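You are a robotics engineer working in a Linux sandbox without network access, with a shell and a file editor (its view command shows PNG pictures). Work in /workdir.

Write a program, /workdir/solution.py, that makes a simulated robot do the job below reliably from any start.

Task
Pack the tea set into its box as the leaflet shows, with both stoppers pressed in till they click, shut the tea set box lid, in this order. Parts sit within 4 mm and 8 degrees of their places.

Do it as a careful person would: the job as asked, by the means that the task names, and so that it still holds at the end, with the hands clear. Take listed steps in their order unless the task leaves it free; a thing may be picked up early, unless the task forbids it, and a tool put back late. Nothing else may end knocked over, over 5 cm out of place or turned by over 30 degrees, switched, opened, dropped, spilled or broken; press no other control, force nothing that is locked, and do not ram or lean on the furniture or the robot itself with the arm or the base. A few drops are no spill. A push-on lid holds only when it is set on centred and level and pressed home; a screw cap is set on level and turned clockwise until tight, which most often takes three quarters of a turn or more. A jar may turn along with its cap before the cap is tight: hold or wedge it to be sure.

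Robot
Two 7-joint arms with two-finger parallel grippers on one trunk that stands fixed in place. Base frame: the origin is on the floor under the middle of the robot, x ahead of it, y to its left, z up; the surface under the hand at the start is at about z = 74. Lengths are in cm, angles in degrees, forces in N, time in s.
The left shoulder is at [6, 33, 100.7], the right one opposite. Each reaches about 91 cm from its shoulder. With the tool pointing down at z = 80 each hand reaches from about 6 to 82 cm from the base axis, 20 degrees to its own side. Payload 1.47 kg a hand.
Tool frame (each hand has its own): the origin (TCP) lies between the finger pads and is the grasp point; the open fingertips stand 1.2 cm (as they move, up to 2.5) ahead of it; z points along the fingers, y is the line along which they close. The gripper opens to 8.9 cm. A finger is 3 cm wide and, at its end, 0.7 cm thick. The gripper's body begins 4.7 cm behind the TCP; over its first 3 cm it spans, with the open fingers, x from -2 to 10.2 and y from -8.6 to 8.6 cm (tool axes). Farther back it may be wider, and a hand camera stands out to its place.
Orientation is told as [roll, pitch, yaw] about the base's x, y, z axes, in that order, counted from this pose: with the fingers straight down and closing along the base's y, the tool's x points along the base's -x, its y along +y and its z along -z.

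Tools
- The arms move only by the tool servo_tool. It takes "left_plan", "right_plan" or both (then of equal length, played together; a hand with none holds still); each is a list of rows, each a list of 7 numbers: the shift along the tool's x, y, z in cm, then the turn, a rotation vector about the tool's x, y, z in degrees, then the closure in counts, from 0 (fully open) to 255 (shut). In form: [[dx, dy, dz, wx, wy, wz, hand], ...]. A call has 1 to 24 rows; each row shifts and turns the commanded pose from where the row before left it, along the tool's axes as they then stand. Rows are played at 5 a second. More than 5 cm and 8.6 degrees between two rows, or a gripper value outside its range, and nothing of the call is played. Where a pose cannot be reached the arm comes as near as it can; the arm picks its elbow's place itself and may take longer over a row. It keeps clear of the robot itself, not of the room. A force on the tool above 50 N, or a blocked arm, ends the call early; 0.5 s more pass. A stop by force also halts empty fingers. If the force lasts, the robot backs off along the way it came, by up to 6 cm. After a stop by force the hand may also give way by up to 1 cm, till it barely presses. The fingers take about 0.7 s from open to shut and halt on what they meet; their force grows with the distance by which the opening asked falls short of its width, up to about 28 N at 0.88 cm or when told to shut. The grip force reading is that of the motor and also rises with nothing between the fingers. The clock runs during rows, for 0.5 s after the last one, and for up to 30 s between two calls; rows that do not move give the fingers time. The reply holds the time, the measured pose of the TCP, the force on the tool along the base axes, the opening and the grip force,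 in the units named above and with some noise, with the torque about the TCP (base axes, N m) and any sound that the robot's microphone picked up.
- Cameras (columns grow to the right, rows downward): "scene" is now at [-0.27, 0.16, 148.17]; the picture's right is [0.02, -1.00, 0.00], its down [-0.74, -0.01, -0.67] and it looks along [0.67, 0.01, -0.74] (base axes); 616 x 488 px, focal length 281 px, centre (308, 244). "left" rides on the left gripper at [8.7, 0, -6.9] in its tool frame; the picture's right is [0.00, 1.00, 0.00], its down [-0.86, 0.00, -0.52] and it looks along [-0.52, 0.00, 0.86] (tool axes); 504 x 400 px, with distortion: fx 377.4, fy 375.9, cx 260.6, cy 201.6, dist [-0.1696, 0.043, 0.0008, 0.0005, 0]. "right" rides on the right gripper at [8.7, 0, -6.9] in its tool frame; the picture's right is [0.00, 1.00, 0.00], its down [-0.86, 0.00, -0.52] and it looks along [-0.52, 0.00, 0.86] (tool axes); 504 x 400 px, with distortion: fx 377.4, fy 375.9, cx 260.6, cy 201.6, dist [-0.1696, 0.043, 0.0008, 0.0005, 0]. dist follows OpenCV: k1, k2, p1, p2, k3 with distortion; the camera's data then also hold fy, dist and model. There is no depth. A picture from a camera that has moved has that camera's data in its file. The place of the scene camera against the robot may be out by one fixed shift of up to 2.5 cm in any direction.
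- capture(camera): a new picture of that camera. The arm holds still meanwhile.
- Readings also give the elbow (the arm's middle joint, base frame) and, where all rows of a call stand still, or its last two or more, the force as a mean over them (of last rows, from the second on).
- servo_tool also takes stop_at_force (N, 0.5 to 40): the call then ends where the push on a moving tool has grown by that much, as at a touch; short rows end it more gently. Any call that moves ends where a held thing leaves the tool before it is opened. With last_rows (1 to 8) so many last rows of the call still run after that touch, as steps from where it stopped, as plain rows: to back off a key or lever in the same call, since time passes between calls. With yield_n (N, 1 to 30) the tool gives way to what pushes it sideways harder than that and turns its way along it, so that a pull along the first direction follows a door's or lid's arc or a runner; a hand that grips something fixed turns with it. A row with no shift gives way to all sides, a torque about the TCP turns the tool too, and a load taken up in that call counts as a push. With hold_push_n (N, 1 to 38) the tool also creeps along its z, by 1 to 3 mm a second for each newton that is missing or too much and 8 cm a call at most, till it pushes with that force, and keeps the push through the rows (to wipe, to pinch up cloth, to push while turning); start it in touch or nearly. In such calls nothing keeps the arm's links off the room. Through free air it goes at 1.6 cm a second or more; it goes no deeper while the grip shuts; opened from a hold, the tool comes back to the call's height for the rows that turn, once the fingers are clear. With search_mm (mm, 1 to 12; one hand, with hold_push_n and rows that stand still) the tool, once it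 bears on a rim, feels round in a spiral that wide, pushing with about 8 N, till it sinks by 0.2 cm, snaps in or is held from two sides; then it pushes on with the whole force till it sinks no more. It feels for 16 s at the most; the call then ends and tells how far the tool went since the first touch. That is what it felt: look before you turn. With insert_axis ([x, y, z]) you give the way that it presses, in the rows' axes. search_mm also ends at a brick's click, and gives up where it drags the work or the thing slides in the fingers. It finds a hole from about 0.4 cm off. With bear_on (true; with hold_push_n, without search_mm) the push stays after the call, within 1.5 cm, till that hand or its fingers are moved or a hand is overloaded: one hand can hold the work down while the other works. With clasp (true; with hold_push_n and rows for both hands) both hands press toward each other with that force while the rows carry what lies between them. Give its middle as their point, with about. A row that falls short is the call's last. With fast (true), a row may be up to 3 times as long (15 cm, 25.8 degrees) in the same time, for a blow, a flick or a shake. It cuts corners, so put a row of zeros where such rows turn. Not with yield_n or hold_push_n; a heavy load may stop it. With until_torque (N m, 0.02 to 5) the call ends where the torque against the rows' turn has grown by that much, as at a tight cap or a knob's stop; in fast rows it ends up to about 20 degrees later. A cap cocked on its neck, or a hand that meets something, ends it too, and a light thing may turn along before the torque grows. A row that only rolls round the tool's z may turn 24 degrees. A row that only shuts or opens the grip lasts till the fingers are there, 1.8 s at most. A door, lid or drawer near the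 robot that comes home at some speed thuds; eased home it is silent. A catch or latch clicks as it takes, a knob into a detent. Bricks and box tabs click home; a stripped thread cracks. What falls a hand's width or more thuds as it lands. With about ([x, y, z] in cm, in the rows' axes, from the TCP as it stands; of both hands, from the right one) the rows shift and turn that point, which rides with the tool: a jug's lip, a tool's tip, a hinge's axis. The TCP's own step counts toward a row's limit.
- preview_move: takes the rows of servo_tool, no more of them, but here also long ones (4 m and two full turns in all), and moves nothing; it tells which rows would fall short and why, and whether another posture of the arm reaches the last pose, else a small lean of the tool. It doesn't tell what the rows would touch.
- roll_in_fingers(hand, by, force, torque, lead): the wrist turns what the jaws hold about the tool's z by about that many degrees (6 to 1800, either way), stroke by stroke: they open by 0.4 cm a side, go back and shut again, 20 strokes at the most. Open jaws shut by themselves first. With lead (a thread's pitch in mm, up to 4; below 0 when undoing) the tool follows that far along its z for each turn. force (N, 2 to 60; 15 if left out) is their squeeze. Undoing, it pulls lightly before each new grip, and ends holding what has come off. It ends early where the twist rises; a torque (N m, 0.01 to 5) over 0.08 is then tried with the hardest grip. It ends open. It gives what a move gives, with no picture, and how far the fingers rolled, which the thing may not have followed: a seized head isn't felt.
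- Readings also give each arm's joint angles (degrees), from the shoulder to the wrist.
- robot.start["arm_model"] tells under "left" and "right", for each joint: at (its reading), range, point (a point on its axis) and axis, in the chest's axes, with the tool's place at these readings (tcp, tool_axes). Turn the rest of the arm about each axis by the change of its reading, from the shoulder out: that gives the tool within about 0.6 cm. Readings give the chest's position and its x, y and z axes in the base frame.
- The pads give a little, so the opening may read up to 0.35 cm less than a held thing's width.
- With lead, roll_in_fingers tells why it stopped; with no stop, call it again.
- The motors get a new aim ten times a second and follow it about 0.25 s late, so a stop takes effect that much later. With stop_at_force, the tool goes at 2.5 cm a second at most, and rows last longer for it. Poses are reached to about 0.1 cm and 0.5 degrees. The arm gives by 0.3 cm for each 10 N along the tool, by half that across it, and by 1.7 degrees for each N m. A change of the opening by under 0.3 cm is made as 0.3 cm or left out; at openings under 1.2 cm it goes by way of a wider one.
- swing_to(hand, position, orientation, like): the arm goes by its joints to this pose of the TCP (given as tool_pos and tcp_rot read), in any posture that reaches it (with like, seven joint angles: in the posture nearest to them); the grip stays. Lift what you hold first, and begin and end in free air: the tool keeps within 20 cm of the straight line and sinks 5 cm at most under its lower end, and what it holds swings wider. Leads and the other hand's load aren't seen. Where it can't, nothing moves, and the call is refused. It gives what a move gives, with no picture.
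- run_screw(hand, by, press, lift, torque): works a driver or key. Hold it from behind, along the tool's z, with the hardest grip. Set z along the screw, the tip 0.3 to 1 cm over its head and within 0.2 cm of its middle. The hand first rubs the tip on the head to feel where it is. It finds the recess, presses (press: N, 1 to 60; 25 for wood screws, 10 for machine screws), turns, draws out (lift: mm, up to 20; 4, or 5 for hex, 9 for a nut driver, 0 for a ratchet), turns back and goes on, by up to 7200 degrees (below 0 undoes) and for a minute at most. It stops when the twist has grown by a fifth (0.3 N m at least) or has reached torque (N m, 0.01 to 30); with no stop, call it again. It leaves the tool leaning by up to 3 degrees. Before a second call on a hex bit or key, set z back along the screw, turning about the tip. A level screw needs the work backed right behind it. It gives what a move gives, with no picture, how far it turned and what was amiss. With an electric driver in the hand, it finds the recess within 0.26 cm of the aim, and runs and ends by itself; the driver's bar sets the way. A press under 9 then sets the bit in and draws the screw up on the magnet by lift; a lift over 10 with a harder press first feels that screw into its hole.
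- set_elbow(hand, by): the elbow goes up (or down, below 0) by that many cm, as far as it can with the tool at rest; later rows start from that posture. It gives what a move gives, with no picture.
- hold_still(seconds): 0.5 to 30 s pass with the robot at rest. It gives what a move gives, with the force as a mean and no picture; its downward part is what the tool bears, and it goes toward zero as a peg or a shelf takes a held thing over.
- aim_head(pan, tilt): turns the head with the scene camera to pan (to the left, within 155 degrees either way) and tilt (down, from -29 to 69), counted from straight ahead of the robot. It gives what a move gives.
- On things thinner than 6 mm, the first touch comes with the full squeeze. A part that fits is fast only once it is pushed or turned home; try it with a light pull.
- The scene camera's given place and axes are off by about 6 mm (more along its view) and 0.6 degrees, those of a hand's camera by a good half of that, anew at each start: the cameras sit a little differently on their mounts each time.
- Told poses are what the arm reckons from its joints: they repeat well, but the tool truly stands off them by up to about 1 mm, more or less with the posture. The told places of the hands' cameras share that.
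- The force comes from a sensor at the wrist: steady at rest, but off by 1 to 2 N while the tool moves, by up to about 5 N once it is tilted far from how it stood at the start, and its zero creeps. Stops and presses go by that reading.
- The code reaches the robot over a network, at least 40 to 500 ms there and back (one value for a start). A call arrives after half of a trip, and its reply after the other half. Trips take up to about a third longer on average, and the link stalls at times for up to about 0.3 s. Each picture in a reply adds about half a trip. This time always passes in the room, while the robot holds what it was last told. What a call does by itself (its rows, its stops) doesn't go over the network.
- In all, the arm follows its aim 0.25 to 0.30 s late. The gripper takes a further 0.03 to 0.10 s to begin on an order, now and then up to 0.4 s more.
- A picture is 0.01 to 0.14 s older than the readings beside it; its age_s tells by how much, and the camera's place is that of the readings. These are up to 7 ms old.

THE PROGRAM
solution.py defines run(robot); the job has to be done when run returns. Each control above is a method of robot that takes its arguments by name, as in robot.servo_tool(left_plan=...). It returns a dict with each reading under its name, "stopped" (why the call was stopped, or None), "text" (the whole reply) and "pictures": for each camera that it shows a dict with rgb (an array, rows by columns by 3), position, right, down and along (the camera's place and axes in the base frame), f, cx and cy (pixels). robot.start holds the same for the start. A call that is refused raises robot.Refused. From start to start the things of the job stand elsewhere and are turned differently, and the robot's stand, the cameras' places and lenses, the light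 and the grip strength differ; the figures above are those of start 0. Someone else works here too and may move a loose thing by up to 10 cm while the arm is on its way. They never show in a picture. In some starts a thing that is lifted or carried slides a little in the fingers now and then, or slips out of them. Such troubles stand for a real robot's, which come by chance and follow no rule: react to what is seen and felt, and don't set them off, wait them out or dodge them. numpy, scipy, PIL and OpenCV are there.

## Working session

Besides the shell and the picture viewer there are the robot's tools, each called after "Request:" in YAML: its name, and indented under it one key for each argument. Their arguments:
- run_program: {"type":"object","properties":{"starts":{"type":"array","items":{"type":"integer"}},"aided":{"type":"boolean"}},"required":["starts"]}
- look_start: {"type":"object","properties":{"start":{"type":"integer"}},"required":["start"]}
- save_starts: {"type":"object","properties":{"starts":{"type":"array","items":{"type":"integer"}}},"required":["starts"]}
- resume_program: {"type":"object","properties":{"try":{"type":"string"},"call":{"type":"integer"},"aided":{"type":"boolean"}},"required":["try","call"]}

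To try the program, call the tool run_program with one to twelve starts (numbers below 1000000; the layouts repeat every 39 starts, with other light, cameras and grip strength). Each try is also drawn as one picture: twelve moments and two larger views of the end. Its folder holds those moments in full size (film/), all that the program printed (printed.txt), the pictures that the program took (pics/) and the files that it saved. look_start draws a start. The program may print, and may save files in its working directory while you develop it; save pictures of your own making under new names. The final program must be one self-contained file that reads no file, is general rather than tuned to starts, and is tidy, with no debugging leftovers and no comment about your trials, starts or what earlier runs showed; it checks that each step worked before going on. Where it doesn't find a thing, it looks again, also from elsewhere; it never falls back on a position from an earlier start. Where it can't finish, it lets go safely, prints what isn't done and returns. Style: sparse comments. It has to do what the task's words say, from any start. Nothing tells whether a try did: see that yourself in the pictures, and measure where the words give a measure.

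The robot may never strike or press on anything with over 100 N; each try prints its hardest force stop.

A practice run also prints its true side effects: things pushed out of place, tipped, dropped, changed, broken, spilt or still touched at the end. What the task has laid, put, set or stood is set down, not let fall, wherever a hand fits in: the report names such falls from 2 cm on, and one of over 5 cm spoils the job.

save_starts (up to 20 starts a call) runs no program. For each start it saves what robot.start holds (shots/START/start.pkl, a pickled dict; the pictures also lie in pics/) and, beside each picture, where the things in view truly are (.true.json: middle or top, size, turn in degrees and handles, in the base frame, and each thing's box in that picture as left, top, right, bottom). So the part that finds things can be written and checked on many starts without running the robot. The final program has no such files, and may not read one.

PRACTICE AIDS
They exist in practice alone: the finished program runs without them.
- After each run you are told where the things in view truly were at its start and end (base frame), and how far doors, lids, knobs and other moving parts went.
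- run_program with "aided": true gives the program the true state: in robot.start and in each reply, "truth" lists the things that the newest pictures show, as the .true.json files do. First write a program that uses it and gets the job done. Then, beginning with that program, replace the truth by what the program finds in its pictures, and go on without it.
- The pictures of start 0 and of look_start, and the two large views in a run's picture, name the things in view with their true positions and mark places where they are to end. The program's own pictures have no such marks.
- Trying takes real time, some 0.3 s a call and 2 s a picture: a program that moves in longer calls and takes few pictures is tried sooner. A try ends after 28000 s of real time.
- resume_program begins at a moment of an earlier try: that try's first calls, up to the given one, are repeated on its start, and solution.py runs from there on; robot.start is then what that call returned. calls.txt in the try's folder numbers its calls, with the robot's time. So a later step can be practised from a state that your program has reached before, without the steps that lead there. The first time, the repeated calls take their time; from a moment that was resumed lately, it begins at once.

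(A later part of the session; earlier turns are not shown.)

```bash
cd /workdir; sed -n 1,290p src/f_plan.py; sed -n 1,22p src/d_scene.py
```

```text
# ---------------------------------------------------------------- planning

LEANS = (0, 20, 70, 90)     # at which a toppled part is let go, the first that can be reached
TILTS = np.array([0, 12, 24, 36, 48, 60, -12.0])
TRUNK = np.array([(x, y, z, 8) for x, y in ((6, 33), (6, -33), (2, 0)) for z in (78, 88, 98)], float)


def hand_balls(opening, load):
    """The hand with what it holds, and with the leeway that each of its pieces needs."""
    balls = np.r_[finger_balls(opening), BODY_BALLS]
    balls[:, 3] += np.clip(0.12 * (-1 - balls[:, 2]), 0, 1)
    return np.r_[balls, np.c_[apply(load.pose, load.kind.hull), np.full(len(load.kind.hull), 0.05)]] if load else balls


def grip_state(kind, pose, heading, tilt):
    """Tool states at which the pads bear on the part at the height of its contact."""
    s, c = np.abs(sin(tilt)) + 1e-6, cos(tilt)
    h = np.maximum(kind.contact - kind.tips, 1.2 * s)
    x = np.minimum(h / (2 * s) - 1.5, 0) * np.sign(tilt)
    z = tip_ahead(kind.width) - np.where(h < 3 * s, h / 2, h - 1.5 * s) / c
    states = np.c_[np.zeros((len(tilt), 3)), heading, tilt]
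    R = tool_frame(states)
    return shifted(states, apply(pose, (0, 0, kind.contact)) - R[:, :3, 0] * x[:, None] - R[:, :3, 2] * z[:, None])


@dataclass
class Way:
    """How one arm takes a part and where it brings it."""
    cost: float
    arm: Arm
    take: np.ndarray
    put: np.ndarray
    short: float                # how far over its place the part has to be let go


@dataclass
class LidMove:
    """How one arm leads the lid from one angle to another."""
    cost: float
    arm: Arm
    handle: Handle
    stance: np.ndarray          # heading against the box, and the handle's place across the pad
    angles: np.ndarray
    tilts: np.ndarray
    shy: float = 0              # by how much the fingers stay back, after they touched the lid
    idle: np.ndarray = None     # the force that the free hand reads

    def state(self, box, angle):
        order = np.argsort(self.angles)
        options = np.array([[*self.stance, np.interp(angle, self.angles[order], self.tilts[order])]])
        return self.arm.chain.unwound(backed_off(lid_pinch(box, angle, self.handle, options)[0], self.shy))

    def reversed(self):
        return replace(self, angles=self.angles[::-1], tilts=self.tilts[::-1])


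def pinch(point, heading, width, options):
    """States that have the point just behind the fingertips, for options (turn, place across the pad, tilt)."""
    states = np.c_[np.zeros((len(options), 3)), heading + options[:, 0], options[:, 2]]
    R = tool_frame(states)
    return shifted(states, point - R[:, :3, 0] * options[:, 1:2] - R[:, :3, 2] * (tip_ahead(width) - 0.5))


def lid_pinch(box, angle, handle, options):
    return pinch(apply(lid_frame(box, angle), handle.point), yaw_of(box), handle.width, options)


def upright_tilt(held):
    """The tool's tilt at which a part, given by its pose in the tool frame, stands upright."""
    return np.degrees(np.arctan2(held[0, 2], -held[2, 2]))


def lazy_path(length, passable, budget):
    """A short path from node 0 to node 1, for which only so many edges are tried."""
    length, known = length + 0.8, {}
    while len(known) < budget:
        before, path = dijkstra(length, indices=0, return_predecessors=True)[1], [1]
        while path[0] > 0:
            path.insert(0, int(before[path[0]]))
        if path[0] < 0:
            break
        for i, j in itertools.pairwise(path):
            if (i, j) not in known:
                known[i, j] = passable(i, j)
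            if not known[i, j]:
                for node in (i, j):
                    longer = length[node] > 0.7 * length[i, j]
                    length[node, longer] += 0.05
                    length[longer, node] += 0.05
                length[i, j] = np.inf
                break
        else:
            return path
    return None


@contextmanager
def moved(part, pose):
    was, part.pose = part.pose, pose
    try:
        yield
    finally:
        part.pose = was


class Planner:
    def __init__(self, world, arms):
        self.world, self.arms = world, arms
        self.parked = {arm: arm.balls(arm.posture_at(arm.home)) for arm in arms}
        self.holds = {}         # the arms that hold the lid, with the room they take up
        self.setbacks = []      # (arm, state) at which something went wrong
        self.random = np.random.default_rng(0)

    def robot_balls(self, arm):
        return np.vstack([TRUNK] + [taken for other, taken in {**self.parked, **self.holds}.items() if other is not arm])

    def hand_room(self, arm, poses, opening, load, ignore=None):
        balls = hand_balls(opening, load)
        return self.world.gaps(apply(poses, balls[:, :3]), balls[:, 3], self.robot_balls(arm), ignore)

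    def link_room(self, arm, joints, lenience=0):
        other_arm = self.robot_balls(arm)[len(TRUNK):] - [0, 0, 0, lenience]
        return self.world.gaps(*arm.chain.balls(joints), other_arm) - 1

    def room(self, arm, states, opening, load=None, ignore=None, least=0.0):
        """The clearance at each state, negative where it collides or is out of reach."""
        gap = self.hand_room(arm, tool_frame(states), opening, load, ignore)
        free = np.flatnonzero(gap > least)
        if len(free):
            joints, reached = arm.chain.solve(states[free])
            gap[free] = np.where(reached, np.minimum(gap[free], self.link_room(arm, joints)), -1)
        return gap

    def route(self, arm, goal):
        """Postures from where the arm is to the goal, with a free swing from each to the next."""
        ends = np.array([arm.state, arm.chain.unwound(goal)])
        stops = [arm.posture, arm.posture_at(ends[1])]

        def clearance(joints, poses):
            return np.minimum(self.hand_room(arm, poses, arm.opening, arm.load), self.link_room(arm, joints, 2.5))

        end_poses = np.array([stop[1] for stop in stops])
        slack, margin = clearance(np.array([stop[0] for stop in stops]), end_poses) - 0.15, 1.5

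        def needed(poses):
            away = norm(((poses[:, None] - end_poses) * [4, 4, 4, 1]).reshape(len(poses), 2, 16))
            return np.minimum((slack + 0.15 * away).min(1), margin)

        def free(a, b):
            joints, poses = arm.chain.sweep(a, b)
            path = poses[:, :3, 3]
            return (norm(path - np.linspace(path[0], path[-1], len(path))).max() < 17
                    and path[:, 2].min() > min(path[0, 2], path[-1, 2]) - 4
                    and (clearance(joints, poses) > needed(poses)).all())

        if free(*stops):
            return stops[1:]
        lid = cuboid(lid_frame(self.world.box, self.world.angle), (-HALF_X - 5, HALF_X + 5), (-9, 2 * HALF_Y + 4), (0, LID_DEPTH))
        for count, shyness, margin in ((150, 0.1, 1.5), (300, 0.03, 1.5), (0, 0, 1.2), (300, 0, 0.8), (500, 0, 0.8)):
            states = np.vstack([self.waypoints(ends, count, arm.load is not None), *arm.trail[-12:] * (arm.load is None)])
            states = states[self.room(arm, states, arm.opening, arm.load) > needed(tool_frame(states))]
            nodes = stops + list(zip(arm.chain.solve(states)[0], tool_frame(states)) if len(states) else ())
            joints, places = np.array([node[0] for node in nodes]), np.r_[ends, states][:, :3]
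            length = np.abs(joints[:, None] - joints).max(2) + 0.02 * norm(places[:, None] - places)
            length += 20 * ~np.array([in_sight(place, places, [lid]) for place in places])
            # A load is carried low, where a slip does least harm.
            height = np.maximum(places[:, 2] - ends[0, 2] - 1, 0) * shyness * (arm.load is not None)
            if path := lazy_path(length * (1 + height[:, None] + height), lambda i, j: free(nodes[i], nodes[j]), 300 + count):
                return [nodes[k] for k in path[1:]]
        raise Mishap('no free way for the hand')

    def waypoints(self, ends, count, level):
        share = self.random.random((count, 1))
        turned = np.clip(share + self.random.normal(0, 0.6, (count, 1)), 0, 1)
        nodes = ends[0] + np.c_[share, share, share, turned, turned] * (ends[1] - ends[0])
        noise = self.random.normal(size=(count, 5)) * self.random.choice([3, 8, 18], (count, 1))
        noise[:, 2] = np.abs(noise[:, 2]) * self.random.choice([0.2, 1.3], count)
        nodes += noise * [1, 1, 1, 2, 0 if level else 1]
        near = [move for end in ends for d in (1.5, 3, 5, 9, 15, 24, 34) for move in (shifted(end, UP * d), backed_off(end, d))]
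        return np.r_[nodes[nodes[:, 0] > 24], near]

    def misgivings(self, arm, states):
        return 3 * sum(norm((states - state) * [1, 1, 1, 0.1, 0.15]) < 3.5 for other, state in self.setbacks if other is arm)

    def grips(self, arm, part, pose, may_drop):
        """For each heading and tilt: the tool state, its cost, and how far it has to stay above."""
        kind = part.kind
        options = grid(list(kind.askew), TILTS)
        states = arm.chain.unwound(grip_state(kind, pose, yaw_of(pose) + options[:, 0], options[:, 1]))
        cost, short = np.repeat([*kind.askew.values()], len(TILTS)) + 0.0, np.zeros(len(states))
        for height in (HOVER, 2.5, 1.2, 0.9, 0.6, 0.3, 0):
            alive = np.flatnonzero(np.isfinite(cost) & (short == 0))
            if len(alive):
                lifted = shifted(states[alive], UP * height)
                gap = self.room(arm, lifted, part.gape, ignore=part)
                if height < 1:
                    gap = np.minimum(gap, self.hand_room(arm, tool_frame(lifted), kind.width, None, part))
                stop = (gap <= 0.08) & (height < 0.7) & may_drop
                short[alive[stop]] = height + 0.3
                cost[alive] += np.where(stop | (gap > 0.08), -0.25 * np.clip(gap, 0, 1.5), np.inf)
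        wrist = norm(backed_off(states, 24.7)[:, :3] - arm.chain.shoulder)
        twist = np.abs(states[:, 3] - arm.chain.azimuth(states))
        cost += (0.025 * np.abs(options[:, 1]) + 2 * short + 0.08 * np.maximum(wrist - 58, 0)
                 + 0.02 * np.maximum(twist - 130, 0))
        cost += np.inf if part.toppled else self.misgivings(arm, states)
        shape = (-1, len(TILTS))
        return states.reshape(*shape, 5), cost.reshape(shape), short.reshape(shape)

    def way(self, part, target, arms):
        """The best way to bring the part to the target pose in one grip, or None."""
        kind, ways = part.kind, []
        askew = np.array(list(kind.askew))
        mismatch = np.where(wrap(askew[:, None] - askew, kind.period or 15) == 0, 0, np.inf)
        for arm in arms:
            takes, taking, shy = self.grips(arm, part, part.pose, not self.world.on_table(part.at))
            if np.isfinite(taking).any():
                puts, putting, short = self.grips(arm, part, target, kind not in STOPPERS)
                if kind is SCOOP and self.world.in_box(target[:3, 3]):
                    putting[(short > 0) | (TILTS > 24)] = np.inf
                away = np.abs(takes - arm.state)
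                taking += 0.002 * away[..., 3] + 0.3 * (away[..., 3:].max(-1) > 8) + 0.4 * (norm(arm.state - arm.home) < 5)
                cost = taking[:, None] + putting + mismatch[..., None] + 0.003 * np.abs(takes[:, None, :, 3] - puts[..., 3])
                a, b, t = np.unravel_index(cost.argmin(), cost.shape)
                if np.isfinite(cost[a, b, t]):
                    take, put = shifted(takes[a, t], UP * shy[a, t]), shifted(puts[b, t], UP * shy[a, t])
                    ways.append(Way(cost[a, b, t], arm, take, put, max(short[b, t] - shy[a, t], 0)))
        return min(ways, key=lambda way: way.cost, default=None)

    def taking_cost(self, part, arms):
        return min(self.grips(arm, part, part.pose, False)[1].min() for arm in arms)

    def staging(self, part, arms, seat):
        """A place on the table to which these arms can bring the part, and from which it can be packed."""
        world = self.world
        takers = [arm for arm in arms if self.taking_cost(part, [arm]) < np.inf]
        for spot, turn in itertools.product(world.free_spots(part) if takers else (), range(0, part.kind.period or 1, 45)):
            target = frame(spot, yaw_of(world.box) + turn)
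            if all(norm(state[:2] - spot[:2]) > 4 for _, state in self.setbacks) and self.way(part, target, takers):
                with self.supposing(LID_OPEN, {}), moved(part, target):
                    if self.way(part, world.seat_pose(seat), self.arms):
                        return target
        return None

    def righting(self, part, arms):
        """The best way to set a toppled part on its foot or else to lay it within reach, or None."""
        kind, axis = part.kind, part.pose[:3, 2]
        options = grid(range(0, 360, 180 if norm(axis[:2]) > 0.15 else 30), (-0.9, 0, 0.9), np.arange(-42, 70, 6))
        grips = pinch(apply(part.pose, UP * kind.belly), bearing(axis), part.width, options)
        places = np.array([(*spot, heading) for spot in self.world.free_spots(part) for heading in range(0, 360, 30)])

        def costs(arm, states, slack):
            gap = np.minimum(*(self.room(arm, shifted(states, UP * h), part.gape, ignore=part) for h in (slack, HOVER)))
            return np.where(gap > 0.1, self.misgivings(arm, states) - np.minimum(gap, 1), np.inf)

        for lean in LEANS if len(places) and part.toppled else ():
            ways = []
            for arm in arms:
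                takes = arm.chain.unwound(grips)
                for take, taking in zip(takes, costs(arm, takes, 0) + np.abs(options[:, 1]) + 0.02 * np.abs(takes[:, 4] - 12)):
                    held = inverse(tool_frame(take)) @ part.pose
                    tilt = upright_tilt(held) - np.copysign(lean, upright_tilt(held))
                    if taking < np.inf and -44 < tilt < 70 and taking < 1 + min((way.cost for way in ways), default=9):
                        puts = np.c_[0 * places[:, :3], places[:, 3], np.full(len(places), tilt)]
                        poses = tool_frame(puts) @ held
                        body = apply(poses, kind.body[::4])
                        puts = arm.chain.unwound(shifted(puts, places[:, :3] - np.c_[body.mean(1)[:, :2], body[..., 2].min(1)]))
                        outward = (poses[:, :2, 2] * (places[:, :2] - arm.chain.shoulder[:2])).sum(1)
                        cost = (taking + costs(arm, puts, 0.6) + 0.02 * abs(tilt - 12) + 0.05 * outward
                                + norm((puts - take)[:, :4] * [0.04, 0.04, 0, 0.008]) + np.linspace(0, 1.5, len(places)))
                        ways += [Way(cost.min(), arm, take, puts[cost.argmin()], 0)] * bool(cost.min() < np.inf)
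            if ways:
                return min(ways, key=lambda way: way.cost)
        return None

    def towing(self, part, arms):
        """For a scoop that lies across the reach: an arm, and the states in which its shut fingers tow it.

        They hook one end round, or, where they cannot get behind it, stroke it nearer by its top.
        """
        def unhindered(poses):
            middle = apply(poses, grid(np.linspace(-4.5, 4.5, 5), [0], [2.5]))
            return poses[np.minimum.accumulate(self.world.gaps(middle, np.full(5, 1.2), TRUNK, part)) > 0]

        options = []
        for end, arm in itertools.product((1, -1), arms if part.kind is SCOOP else ()):
            far = np.sign(part.pose[:3, 1] @ (part.at - arm.chain.shoulder))
            poses, costs = unhindered(np.array([part.pose @ frame((-5 * end, 0, 0), -far * end * a) @ frame((5 * end, 0, 0))
                                                for a in range(0, 56, 5)])), []


# ---------------------------------------------------------------- the scene from the head

def box_solids(box, angle):
    """What of the box blocks the view."""
    lid, length, wall = lid_frame(box, angle), 2 * HALF_Y, LID_WALL
    across, deep = (-HALF_X, HALF_X), (0, LID_DEPTH)
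    return [cuboid(box, across, (-HALF_Y, HALF_Y), (0, FOAM - 0.7)),
            cuboid(lid, across, (0, length), (LID_DEPTH - wall, LID_DEPTH)),
            cuboid(lid, across, (0, wall), deep), cuboid(lid, across, (length - wall, length), deep),
            cuboid(lid, (-HALF_X, wall - HALF_X), (0, length), deep),
            cuboid(lid, (HALF_X - wall, HALF_X), (0, length), deep)]


def box_corners(box, angle):
    return (apply(box, grid((-HALF_X, HALF_X), (-HALF_Y, HALF_Y), (0, RIM))),
            apply(lid_frame(box, angle), grid((-HALF_X, HALF_X), (0, 2 * HALF_Y), (0, LID_DEPTH))))


def box_coloured(view):
    tone = view.tone
```

```bash
cd /workdir; wc -l src/*.py; cat src/e_world.py
```

```text
   363 src/a_models.py
   230 src/b_arm.py
   429 src/c_vision.py
    86 src/d_scene.py
   196 src/e_world.py
   372 src/f_plan.py
   728 src/g_job.py
  2404 total


# ---------------------------------------------------------------- what is known of the table

def within(point, parts):
    return any(norm((point - top)[:2]) < r + 0.7 for part in parts for top, r in part.columns())


class World:
    SHAPE = (100, 150)
    CORNER = np.array([15, -75])

    def __init__(self):
        self.box, self.angle, self.parts = frame(), LID_OPEN, []
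        self.rest = LID_OPEN    # the angle of the open lid, less if it leans on something
        self.standing, self.room = [], []
        self.in_doubt, self.checked = False, False      # whether the head has to look at the box, or just has
        self.mirages = []       # (kind, place) where the fingers found nothing
        self.cells = grid(*map(np.arange, self.SHAPE), [TABLE]) + [*self.CORNER, 0]
        self.seen = np.zeros(len(self.cells))       # how often each cell was seen, -1 where a part has gone
        self.bare = np.zeros(len(self.cells), bool)
        self.clutter = np.full(self.SHAPE, 99.0)

    def furnish(self, scene):
        self.front, self.left = find_table(scene, self.box)
        back = self.front + TABLE_DEPTH
        self.leaflet = find_leaflet(scene, self.box, back)
        # The strip beyond the leaflet, where other leaflets stand, is kept clear as well.
        along = (-22, 90) if self.leaflet[1, 3] < self.box[1, 3] else (-90, 22)
        self.standing = [cuboid(self.leaflet @ frame(LEAFLET[0] * [0, 1, 0], (-30, 0, 0)), along, (-0.7, 20), (0, 31.5))]
        self.room = [cuboid(frame(), (self.front, back), (-150, self.left), (0, TABLE)),
                     cuboid(frame(), (back - 1, 200), (-200, 200), (0, 250))]

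    def solids(self):
        return box_solids(self.box, self.angle) + self.standing

    def on_table(self, points, margin=0.0):
        """Whether points lie on the open table, off the box and the leaflet."""
        local, behind = apply(inverse(self.box), points), apply(inverse(self.leaflet), points)
        return ((points[..., 0] > self.front + margin) & (points[..., 0] < self.front + TABLE_DEPTH - 4)
                & (points[..., 1] < self.left - margin) & (points[..., 1] > self.box[1, 3] - 62)
                & ((np.abs(local[..., 0]) > HALF_X + margin) | (np.abs(local[..., 1]) > HALF_Y + margin))
                & ((np.abs(behind[..., 0]) > 21) | (behind[..., 1] < -9 - margin)))

    def hidden_by_lid(self):
        """Whether there is table behind the lid that no picture has shown well."""
        x, y, _ = apply(inverse(self.box), self.cells[(self.seen < 1) & self.on_table(self.cells, 2)]).T
        return np.count_nonzero((np.abs(x) < HALF_X) & (y > 0) & (y < HALF_Y + 22)) > 6

    def under_lid(self, part):
        """Whether the part stands so close behind the hinge that the open lid would rest on it."""
        return any(abs(x) < HALF_X + r and 0 < y - HALF_Y < r + 3.8 + z / 3 and z > 2
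                   for top, r in part.columns() for x, y, z in [apply(inverse(self.box), top)])

    def in_box(self, point):
        return bool((np.abs(apply(inverse(self.box), point)[:2]) < [HALF_X, HALF_Y]).all())

    def loose(self, kind=None):
        return [part for part in self.parts if part.seat is None and kind in (None, part.kind)]

    def filling(self, seat):
        return next((part for part in self.parts if part.seat is seat), None)

    def empty_seats(self):
        return [seat for seat in SEATS if not self.filling(seat)]

    def ready_for(self, seat):
        return all(empty.kind is not seat.host for empty in self.empty_seats())

    def missing(self):
        return Counter(seat.kind for seat in SEATS) - Counter(part.kind for part in self.parts if part.sure)

    def seat_pose(self, seat):
        host = next((s for s in SEATS if s.kind is seat.host), None)
        return (self.seat_pose(host) if host else self.box) @ frame(seat.at)

    def set_box(self, box):
        for part in self.parts:
            if part.seat:
                part.pose = box @ inverse(self.box) @ part.pose
        self.box = box

    def gaps(self, centres, radii, others, ignore=None):
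        """For each set of balls, its least distance from anything in the room."""
        rim = [cuboid(self.box, x, y, (0, RIM)) for x, y in (
            ((-HALF_X, HALF_X), (-HALF_Y, 0.4 - HALF_Y)), ((-HALF_X, 0.4 - HALF_X), (-HALF_Y, HALF_Y)),
            ((HALF_X - 0.4, HALF_X), (-HALF_Y, HALF_Y)))]
        foam = cuboid(self.box, (-HALF_X, HALF_X), (-HALF_Y, HALF_Y), (0, FOAM))
        gap = np.full(centres.shape[:-1], np.inf)
        for planes in self.solids()[1:] + self.room + rim + [foam]:
            d = np.maximum(centres @ planes[:, :3].T - planes[:, 3], 0)
            gap = np.minimum(gap, np.einsum('...i,...i', d, d))
        gap = np.sqrt(gap)
        low = centres[..., 2] - radii < TABLE + 15
        points = centres[low]
        index = np.clip((points[:, :2] - self.CORNER).round().astype(int), 0, np.subtract(self.SHAPE, 1))
        near = np.hypot(self.clutter[tuple(index.T)], np.maximum(points[:, 2] - TABLE - 4.6, 0))
        for part in self.parts:
            for top, r in part.columns() if part is not ignore else ():
                d = points - top
                near = np.minimum(near, np.hypot(np.maximum(np.hypot(d[:, 0], d[:, 1]) - r, 0), np.maximum(d[:, 2], 0)))
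        gap[low] = np.minimum(gap[low], near)
        lower, upper = centres.min((0, 1)), centres.max((0, 1))
        for ball in others[norm(others[:, :3] - np.clip(others[:, :3], lower, upper)) < others[:, 3] + 10]:
            d = centres - ball[:3]
            gap = np.minimum(gap, np.sqrt(np.einsum('...i,...i', d, d)) - ball[3])
        return (gap - radii).min(-1)

    def in_view(self, view, cells):
        """Whether a part at each of these places would show well."""
        shown = view.depth(cells) < 48
        for offset in circle(2.2, 1.5, 4):
            shown[shown] = view.shows(cells[shown] + offset)
        return shown

    def note(self, view):
        """Enter what a picture shows: the parts on the table, and where it is bare."""
        guesses = [(kind, pose) for kind, pose in blobs(view) if self.on_table(pose[:3, 3]) and view.depth(pose[:3, 3]) < 50]
        expected = [part for part in self.loose()
                    if self.on_table(part.at) and not part.toppled and self.in_view(view, part.at[None])[0]]
        sightings = [one for one in judge(view, guesses + [(part.kind, part.pose) for part in expected])
                     if self.on_table(one.pose[:3, 3], 0.5)
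                     and not within(one.pose[:3, 3], [part for part in self.parts if part.toppled])
                     and all(kind is not one.kind or norm(at - one.pose[:3, 3]) > 1.5 for kind, at in self.mirages)]
        found = []
        for group in detect(view, sightings):
            best = group[0]
            part = min((p for p in self.loose() if p not in found), key=lambda p: norm(p.at - best.pose[:3, 3]), default=None)
            if part is None or norm(part.at - best.pose[:3, 3]) > 2.5:
                if (best.shown < 0.85 and best.score < 0.7) or (best.score < 0.6 and not self.missing()[best.kind]):
                    continue
                part = Part(best.kind, best.pose)
                self.parts.append(part)
            self.update(part, view, group)
            found.append(part)
        self.seen = np.where(self.in_view(view, self.cells), np.maximum(self.seen, 0) + 1, self.seen)
        for part in expected:
            if part not in found:
                part.trust -= 0.25
                gone = view.scale(part.at) > 0.4 * part.weight and likeness(view, part.kind, part.pose)[0] < 0.12
                if gone or part.trust < 0:
                    self.forget(part, 14 if part.sure else 0)
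        self.bare |= view.shows(self.cells) & (norm(view.sample(view.project(self.cells))[:, :2]) < 0.09)
        for part in self.loose():
            for top, r in part.columns():
                self.bare |= norm((self.cells - top)[:, :2]) < r + 1.5 + 0.5 * (top[2] - TABLE)
        taken = ndimage.binary_opening((self.on_table(self.cells, 1.5) & ~self.bare).reshape(self.SHAPE), np.ones((3, 3)))
        taken[0, 0] = True
        self.clutter = np.maximum(ndimage.distance_transform_edt(~taken) - 1, 0)

    def update(self, part, view, sightings):
        weight = max(one.shown for one in sightings)**2 * float(view.scale(part.at))
        for one in sightings:
            part.votes[one.kind] = part.votes.get(one.kind, 0) + one.score * weight**2
        kind = max(part.votes, key=part.votes.get)
        pose, score = next(((one.pose, one.score) for one in sightings if one.kind is kind), (None, 0))
        if pose is None:
            part.trust -= 0.25
            return
        if kind is not part.kind or norm(pose[:3, 3] - part.at) > 1.0:
            part.kind, part.trust, part.weight, part.turn_weight = kind, 0, 0, 0
        part.trust = min(part.trust + score - 0.3, 1.5)
        if weight > 0.8 * part.weight:
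            part.pose, part.weight = frame(pose[:3, 3], yaw_of(pose if kind is SCOOP else part.pose)), weight
        if len(kind.marks):
            turned, clarity = turn_of(view, kind, pose)
            part.turn_to(yaw_of(turned), clarity * weight)

    def strays(self, views, kind):
        """Places where the pictures show the colour of this kind, but no known part."""
        points = [pose[:3, 3] for view in views for floor, there in ((TABLE, self.on_table), (TABLE + FOAM, self.in_box))
                  for other, pose in blobs(view, floor)
                  if other.colour == kind.colour and there(pose[:3, 3]) and view.depth(pose[:3, 3]) < 50]
        return [point for point in points if not within(point, [part for part in self.parts if part.sure])]

    def forget(self, part, radius):
        """The part is not where it was: the table around has to be looked at again."""
        if part in self.parts:
            self.parts.remove(part)
        self.seen[norm((self.cells - part.at)[:, :2]) < radius] = -1

    def free_spots(self, part):
        """Places on the table with room for the part, the roomiest and nearest first."""
        free = self.bare & self.on_table(self.cells, 1) & (self.seen >= 1)
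        for other in self.parts:
            for top, r in other.columns() if other is not part else ():
                free &= norm((self.cells - top)[:, :2]) > r
        local = apply(inverse(self.box), self.cells)
        free &= (np.abs(local[:, 0]) > HALF_X + 3) | (local[:, 1] < -HALF_Y - 3) | (local[:, 1] > 30)
        room = ndimage.distance_transform_edt(free.reshape(self.SHAPE)).ravel() - part.kind.extent
        cost = 0.25 * np.maximum(self.cells[:, 0] - 55, 0) + 0.03 * norm(self.cells - part.at) - np.minimum(room, 4)
        spots = []
        for i in np.flatnonzero(room > 1.5)[np.argsort(cost[room > 1.5])]:
            if len(spots) < 14 and all(norm(self.cells[i] - spot) > 9 for spot in spots):
                spots.append(self.cells[i])
        return spots
```

```bash
cd /workdir; cat src/f_plan.py
```

```text
# ---------------------------------------------------------------- planning

LEANS = (0, 20, 70, 90)     # at which a toppled part is let go, the first that can be reached
TILTS = np.array([0, 12, 24, 36, 48, 60, -12.0])
TRUNK = np.array([(x, y, z, 8) for x, y in ((6, 33), (6, -33), (2, 0)) for z in (78, 88, 98)], float)


def hand_balls(opening, load):
    """The hand with what it holds, and with the leeway that each of its pieces needs."""
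    balls = np.r_[finger_balls(opening), BODY_BALLS]
    balls[:, 3] += np.clip(0.12 * (-1 - balls[:, 2]), 0, 1)
    return np.r_[balls, np.c_[apply(load.pose, load.kind.hull), np.full(len(load.kind.hull), 0.05)]] if load else balls


def grip_state(kind, pose, heading, tilt):
    """Tool states at which the pads bear on the part at the height of its contact."""
    s, c = np.abs(sin(tilt)) + 1e-6, cos(tilt)
    h = np.maximum(kind.contact - kind.tips, 1.2 * s)
    x = np.minimum(h / (2 * s) - 1.5, 0) * np.sign(tilt)
    z = tip_ahead(kind.width) - np.where(h < 3 * s, h / 2, h - 1.5 * s) / c
    states = np.c_[np.zeros((len(tilt), 3)), heading, tilt]
    R = tool_frame(states)
    return shifted(states, apply(pose, (0, 0, kind.contact)) - R[:, :3, 0] * x[:, None] - R[:, :3, 2] * z[:, None])


@dataclass
class Way:
    """How one arm takes a part and where it brings it."""
    cost: float
    arm: Arm
    take: np.ndarray
    put: np.ndarray
    short: float                # how far over its place the part has to be let go


@dataclass
class LidMove:
    """How one arm leads the lid from one angle to another."""
    cost: float
    arm: Arm
    handle: Handle
    stance: np.ndarray          # heading against the box, and the handle's place across the pad
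    angles: np.ndarray
    tilts: np.ndarray
    shy: float = 0              # by how much the fingers stay back, after they touched the lid
    idle: np.ndarray = None     # the force that the free hand reads

    def state(self, box, angle):
        order = np.argsort(self.angles)
        options = np.array([[*self.stance, np.interp(angle, self.angles[order], self.tilts[order])]])
        return self.arm.chain.unwound(backed_off(lid_pinch(box, angle, self.handle, options)[0], self.shy))

    def reversed(self):
        return replace(self, angles=self.angles[::-1], tilts=self.tilts[::-1])


def pinch(point, heading, width, options):
    """States that have the point just behind the fingertips, for options (turn, place across the pad, tilt)."""
    states = np.c_[np.zeros((len(options), 3)), heading + options[:, 0], options[:, 2]]
    R = tool_frame(states)
    return shifted(states, point - R[:, :3, 0] * options[:, 1:2] - R[:, :3, 2] * (tip_ahead(width) - 0.5))


def lid_pinch(box, angle, handle, options):
    return pinch(apply(lid_frame(box, angle), handle.point), yaw_of(box), handle.width, options)


def upright_tilt(held):
    """The tool's tilt at which a part, given by its pose in the tool frame, stands upright."""
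    return np.degrees(np.arctan2(held[0, 2], -held[2, 2]))


def lazy_path(length, passable, budget):
    """A short path from node 0 to node 1, for which only so many edges are tried."""
    length, known = length + 0.8, {}
    while len(known) < budget:
        before, path = dijkstra(length, indices=0, return_predecessors=True)[1], [1]
        while path[0] > 0:
            path.insert(0, int(before[path[0]]))
        if path[0] < 0:
            break
        for i, j in itertools.pairwise(path):
            if (i, j) not in known:
                known[i, j] = passable(i, j)
            if not known[i, j]:
                for node in (i, j):
                    longer = length[node] > 0.7 * length[i, j]
                    length[node, longer] += 0.05
                    length[longer, node] += 0.05
                length[i, j] = np.inf
                break
        else:
            return path
    return None


@contextmanager
def moved(part, pose):
    was, part.pose = part.pose, pose
    try:
        yield
    finally:
        part.pose = was


class Planner:
    def __init__(self, world, arms):
        self.world, self.arms = world, arms
        self.parked = {arm: arm.balls(arm.posture_at(arm.home)) for arm in arms}
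        self.holds = {}         # the arms that hold the lid, with the room they take up
        self.setbacks = []      # (arm, state) at which something went wrong
        self.random = np.random.default_rng(0)

    def robot_balls(self, arm):
        return np.vstack([TRUNK] + [taken for other, taken in {**self.parked, **self.holds}.items() if other is not arm])

    def hand_room(self, arm, poses, opening, load, ignore=None):
        balls = hand_balls(opening, load)
        return self.world.gaps(apply(poses, balls[:, :3]), balls[:, 3], self.robot_balls(arm), ignore)

    def link_room(self, arm, joints, lenience=0):
        other_arm = self.robot_balls(arm)[len(TRUNK):] - [0, 0, 0, lenience]
        return self.world.gaps(*arm.chain.balls(joints), other_arm) - 1

    def room(self, arm, states, opening, load=None, ignore=None, least=0.0):
        """The clearance at each state, negative where it collides or is out of reach."""
        gap = self.hand_room(arm, tool_frame(states), opening, load, ignore)
        free = np.flatnonzero(gap > least)
        if len(free):
            joints, reached = arm.chain.solve(states[free])
            gap[free] = np.where(reached, np.minimum(gap[free], self.link_room(arm, joints)), -1)
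        return gap

    def route(self, arm, goal):
        """Postures from where the arm is to the goal, with a free swing from each to the next."""
        ends = np.array([arm.state, arm.chain.unwound(goal)])
        stops = [arm.posture, arm.posture_at(ends[1])]

        def clearance(joints, poses):
            return np.minimum(self.hand_room(arm, poses, arm.opening, arm.load), self.link_room(arm, joints, 2.5))

        end_poses = np.array([stop[1] for stop in stops])
        slack, margin = clearance(np.array([stop[0] for stop in stops]), end_poses) - 0.15, 1.5

        def needed(poses):
            away = norm(((poses[:, None] - end_poses) * [4, 4, 4, 1]).reshape(len(poses), 2, 16))
            return np.minimum((slack + 0.15 * away).min(1), margin)

        def free(a, b):
            joints, poses = arm.chain.sweep(a, b)
            path = poses[:, :3, 3]
            return (norm(path - np.linspace(path[0], path[-1], len(path))).max() < 17
                    and path[:, 2].min() > min(path[0, 2], path[-1, 2]) - 4
                    and (clearance(joints, poses) > needed(poses)).all())

        if free(*stops):
            return stops[1:]
        lid = cuboid(lid_frame(self.world.box, self.world.angle), (-HALF_X - 5, HALF_X + 5), (-9, 2 * HALF_Y + 4), (0, LID_DEPTH))
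        for count, shyness, margin in ((150, 0.1, 1.5), (300, 0.03, 1.5), (0, 0, 1.2), (300, 0, 0.8), (500, 0, 0.8)):
            states = np.vstack([self.waypoints(ends, count, arm.load is not None), *arm.trail[-12:] * (arm.load is None)])
            states = states[self.room(arm, states, arm.opening, arm.load) > needed(tool_frame(states))]
            nodes = stops + list(zip(arm.chain.solve(states)[0], tool_frame(states)) if len(states) else ())
            joints, places = np.array([node[0] for node in nodes]), np.r_[ends, states][:, :3]
            length = np.abs(joints[:, None] - joints).max(2) + 0.02 * norm(places[:, None] - places)
            length += 20 * ~np.array([in_sight(place, places, [lid]) for place in places])
            # A load is carried low, where a slip does least harm.
            height = np.maximum(places[:, 2] - ends[0, 2] - 1, 0) * shyness * (arm.load is not None)
            if path := lazy_path(length * (1 + height[:, None] + height), lambda i, j: free(nodes[i], nodes[j]), 300 + count):
                return [nodes[k] for k in path[1:]]
        raise Mishap('no free way for the hand')

    def waypoints(self, ends, count, level):
        share = self.random.random((count, 1))
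        turned = np.clip(share + self.random.normal(0, 0.6, (count, 1)), 0, 1)
        nodes = ends[0] + np.c_[share, share, share, turned, turned] * (ends[1] - ends[0])
        noise = self.random.normal(size=(count, 5)) * self.random.choice([3, 8, 18], (count, 1))
        noise[:, 2] = np.abs(noise[:, 2]) * self.random.choice([0.2, 1.3], count)
        nodes += noise * [1, 1, 1, 2, 0 if level else 1]
        near = [move for end in ends for d in (1.5, 3, 5, 9, 15, 24, 34) for move in (shifted(end, UP * d), backed_off(end, d))]
        return np.r_[nodes[nodes[:, 0] > 24], near]

    def misgivings(self, arm, states):
        return 3 * sum(norm((states - state) * [1, 1, 1, 0.1, 0.15]) < 3.5 for other, state in self.setbacks if other is arm)

    def grips(self, arm, part, pose, may_drop):
        """For each heading and tilt: the tool state, its cost, and how far it has to stay above."""
        kind = part.kind
        options = grid(list(kind.askew), TILTS)
        states = arm.chain.unwound(grip_state(kind, pose, yaw_of(pose) + options[:, 0], options[:, 1]))
        cost, short = np.repeat([*kind.askew.values()], len(TILTS)) + 0.0, np.zeros(len(states))
        for height in (HOVER, 2.5, 1.2, 0.9, 0.6, 0.3, 0):
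            alive = np.flatnonzero(np.isfinite(cost) & (short == 0))
            if len(alive):
                lifted = shifted(states[alive], UP * height)
                gap = self.room(arm, lifted, part.gape, ignore=part)
                if height < 1:
                    gap = np.minimum(gap, self.hand_room(arm, tool_frame(lifted), kind.width, None, part))
                stop = (gap <= 0.08) & (height < 0.7) & may_drop
                short[alive[stop]] = height + 0.3
                cost[alive] += np.where(stop | (gap > 0.08), -0.25 * np.clip(gap, 0, 1.5), np.inf)
        wrist = norm(backed_off(states, 24.7)[:, :3] - arm.chain.shoulder)
        twist = np.abs(states[:, 3] - arm.chain.azimuth(states))
        cost += (0.025 * np.abs(options[:, 1]) + 2 * short + 0.08 * np.maximum(wrist - 58, 0)
                 + 0.02 * np.maximum(twist - 130, 0))
        cost += np.inf if part.toppled else self.misgivings(arm, states)
        shape = (-1, len(TILTS))
        return states.reshape(*shape, 5), cost.reshape(shape), short.reshape(shape)

    def way(self, part, target, arms):
        """The best way to bring the part to the target pose in one grip, or None."""
        kind, ways = part.kind, []
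        askew = np.array(list(kind.askew))
        mismatch = np.where(wrap(askew[:, None] - askew, kind.period or 15) == 0, 0, np.inf)
        for arm in arms:
            takes, taking, shy = self.grips(arm, part, part.pose, not self.world.on_table(part.at))
            if np.isfinite(taking).any():
                puts, putting, short = self.grips(arm, part, target, kind not in STOPPERS)
                if kind is SCOOP and self.world.in_box(target[:3, 3]):
                    putting[(short > 0) | (TILTS > 24)] = np.inf
                away = np.abs(takes - arm.state)
                taking += 0.002 * away[..., 3] + 0.3 * (away[..., 3:].max(-1) > 8) + 0.4 * (norm(arm.state - arm.home) < 5)
                cost = taking[:, None] + putting + mismatch[..., None] + 0.003 * np.abs(takes[:, None, :, 3] - puts[..., 3])
                a, b, t = np.unravel_index(cost.argmin(), cost.shape)
                if np.isfinite(cost[a, b, t]):
                    take, put = shifted(takes[a, t], UP * shy[a, t]), shifted(puts[b, t], UP * shy[a, t])
                    ways.append(Way(cost[a, b, t], arm, take, put, max(short[b, t] - shy[a, t], 0)))
        return min(ways, key=lambda way: way.cost, default=None)

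    def taking_cost(self, part, arms):
        return min(self.grips(arm, part, part.pose, False)[1].min() for arm in arms)

    def staging(self, part, arms, seat):
        """A place on the table to which these arms can bring the part, and from which it can be packed."""
        world = self.world
        takers = [arm for arm in arms if self.taking_cost(part, [arm]) < np.inf]
        for spot, turn in itertools.product(world.free_spots(part) if takers else (), range(0, part.kind.period or 1, 45)):
            target = frame(spot, yaw_of(world.box) + turn)
            if all(norm(state[:2] - spot[:2]) > 4 for _, state in self.setbacks) and self.way(part, target, takers):
                with self.supposing(LID_OPEN, {}), moved(part, target):
                    if self.way(part, world.seat_pose(seat), self.arms):
                        return target
        return None

    def righting(self, part, arms):
        """The best way to set a toppled part on its foot or else to lay it within reach, or None."""
        kind, axis = part.kind, part.pose[:3, 2]
        options = grid(range(0, 360, 180 if norm(axis[:2]) > 0.15 else 30), (-0.9, 0, 0.9), np.arange(-42, 70, 6))
        grips = pinch(apply(part.pose, UP * kind.belly), bearing(axis), part.width, options)
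        places = np.array([(*spot, heading) for spot in self.world.free_spots(part) for heading in range(0, 360, 30)])

        def costs(arm, states, slack):
            gap = np.minimum(*(self.room(arm, shifted(states, UP * h), part.gape, ignore=part) for h in (slack, HOVER)))
            return np.where(gap > 0.1, self.misgivings(arm, states) - np.minimum(gap, 1), np.inf)

        for lean in LEANS if len(places) and part.toppled else ():
            ways = []
            for arm in arms:
                takes = arm.chain.unwound(grips)
                for take, taking in zip(takes, costs(arm, takes, 0) + np.abs(options[:, 1]) + 0.02 * np.abs(takes[:, 4] - 12)):
                    held = inverse(tool_frame(take)) @ part.pose
                    tilt = upright_tilt(held) - np.copysign(lean, upright_tilt(held))
                    if taking < np.inf and -44 < tilt < 70 and taking < 1 + min((way.cost for way in ways), default=9):
                        puts = np.c_[0 * places[:, :3], places[:, 3], np.full(len(places), tilt)]
                        poses = tool_frame(puts) @ held
                        body = apply(poses, kind.body[::4])
                        puts = arm.chain.unwound(shifted(puts, places[:, :3] - np.c_[body.mean(1)[:, :2], body[..., 2].min(1)]))
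                        outward = (poses[:, :2, 2] * (places[:, :2] - arm.chain.shoulder[:2])).sum(1)
                        cost = (taking + costs(arm, puts, 0.6) + 0.02 * abs(tilt - 12) + 0.05 * outward
                                + norm((puts - take)[:, :4] * [0.04, 0.04, 0, 0.008]) + np.linspace(0, 1.5, len(places)))
                        ways += [Way(cost.min(), arm, take, puts[cost.argmin()], 0)] * bool(cost.min() < np.inf)
            if ways:
                return min(ways, key=lambda way: way.cost)
        return None

    def towing(self, part, arms):
        """For a scoop that lies across the reach: an arm, and the states in which its shut fingers tow it.

        They hook one end round, or, where they cannot get behind it, stroke it nearer by its top.
        """
        def unhindered(poses):
            middle = apply(poses, grid(np.linspace(-4.5, 4.5, 5), [0], [2.5]))
            return poses[np.minimum.accumulate(self.world.gaps(middle, np.full(5, 1.2), TRUNK, part)) > 0]

        options = []
        for end, arm in itertools.product((1, -1), arms if part.kind is SCOOP else ()):
            far = np.sign(part.pose[:3, 1] @ (part.at - arm.chain.shoulder))
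            poses, costs = unhindered(np.array([part.pose @ frame((-5 * end, 0, 0), -far * end * a) @ frame((5 * end, 0, 0))
                                                for a in range(0, 56, 5)])), []
            for pose in poses:
                with moved(part, pose):
                    costs.append(min(self.taking_cost(part, [arm]), 5))
            paths = [(np.mean(costs[last - 2:last + 2]) + 0.1 * last, apply(poses[:last + 1], [(4 * end, 2 * far, 1.5)])[:, 0], 1.15)
                     for last in range(3, len(poses)) if costs[last] < 5]
            if len(unhindered(part.pose[None] @ frame((0, -2.2 * far, 0)))):
                paths.append((9, apply(part.pose, [(4 * end, (0.8 - d) * far, 1.5) for d in range(5)]), 0.7))
            for cost, path, dip in paths:
                if (states := self.towing_states(part, arm, path, dip)) is not None:
                    options.append((cost + self.misgivings(arm, states[1]), arm, states))
        return min(options, key=lambda option: option[0])[1:] if options else None

    def towing_states(self, part, arm, path, dip):
        """States that lower the near face of the shut fingers onto the path and lead it along, or None."""
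        tilts, path = np.arange(14, 53, 2), np.r_[path[:1] + UP * HOVER, path]
        face = np.c_[0 * tilts - 1.5, 0 * tilts, tip_ahead(0) - dip / cos(tilts)]
        for swivel in (0, 20, -20, 40, -40):
            states = np.c_[np.zeros((len(tilts), 3)), 0 * tilts + bearing(part.at - arm.chain.shoulder) + swivel, tilts]
            states = np.array([shifted(states, point - apply(tool_frame(states), face[:, None])[:, 0]) for point in path])
            free = self.room(arm, states.reshape(-1, 5), 0, ignore=part).reshape(len(path), -1) > 0.1
            choice = np.where(free, np.abs(tilts - 34), np.inf).argmin(1)
            if free.any(1).all() and np.abs(np.diff(tilts[choice])).max() < 7:
                return states[np.arange(len(path)), choice]
        return None

    @contextmanager
    def supposing(self, angle, holds):
        before = self.world.angle, self.holds
        self.world.angle, self.holds = angle, holds
        try:
            yield
        finally:
            self.world.angle, self.holds = before

    def lid_move(self, arm, handle, start, end, holds):
        """The best way to lead the lid down by this handle, or None; at the start other arms may hold it."""
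        tilts, angles = np.arange(-20, 91, 4), np.linspace(start, end, min(10, 1 + (start - end) // 4))
        options = grid((90,) if handle.follows else (90, -90), handle.places, tilts)
        change = np.abs(tilts[:, None] - tilts - 4 * handle.follows)
        history, costs = [], options[:, 1].reshape(-1, len(tilts))**4 + 15 / handle.point[1]
        for angle in angles:
            states = arm.chain.unwound(lid_pinch(self.world.box, angle, handle, options))
            with self.supposing(angle, holds if angle == start else {}):
                gap = self.room(arm, states, handle.gape)
                if angle in (start, end):
                    gap[self.room(arm, backed_off(states, HOVER), handle.gape) < 0.1] = -1
            reach = np.maximum(norm(backed_off(states, 24.7)[:, :3] - arm.chain.shoulder) - 58, 0)
            here = 0.015 * reach + 1.5 * np.maximum(0.5 - gap, 0) + self.misgivings(arm, states)
            here = np.where(gap > 0.12, here, np.inf).reshape(costs.shape)
            total = costs[:, None, :] + np.where(change < 13, (0.02 if handle.follows else 0.003) * change**2, np.inf)
            history.append(total.argmin(2))
            costs = total.min(2) + here
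            if not np.isfinite(costs).any():
                return None
        row, column = np.unravel_index(costs.argmin(), costs.shape)
        columns = [column]
        for choice in history[:0:-1]:
            columns.insert(0, choice[row, columns[0]])
        return LidMove(costs.min(), arm, handle, options[row * len(tilts), :2], angles, tilts[columns])

    def taken_up(self, move):
        """The room that the arm takes up at the end of its move."""
        return {move.arm: move.arm.balls(move.arm.posture_at(move.state(self.world.box, move.angles[-1])))}

    def lid_moves(self, arms, end):
        """Moves after which one of these arms has the lid at this angle by its tab.

        Where the tab of the open lid is too far off, the other arm first brings it nearer by the lid's side.
        """
        plans = [[move] for arm in arms if (move := self.lid_move(arm, TAB, LID_OPEN, end, {}))]
        for (helper, arm), side, angle in itertools.product(itertools.permutations(self.arms), LID_SIDES, (92, 84, 68, 60)):
            if arm in arms and all(len(plan) > 1 for plan in plans):
                first = self.lid_move(helper, side, LID_OPEN, angle, {})
                if second := first and self.lid_move(arm, TAB, angle, end, self.taken_up(first)):
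                    plans.append([first, second])
        return min(plans, key=lambda plan: sum(move.cost for move in plan), default=[])

    def lowerings(self):
        """Ways to get the lid out of the way: its moves, the angle, and the arm that holds it there."""
        for arm, angle in itertools.product(self.arms, (20, 45)):
            if moves := self.lid_moves([arm], angle):
                yield moves, angle, self.taken_up(moves[-1])
```

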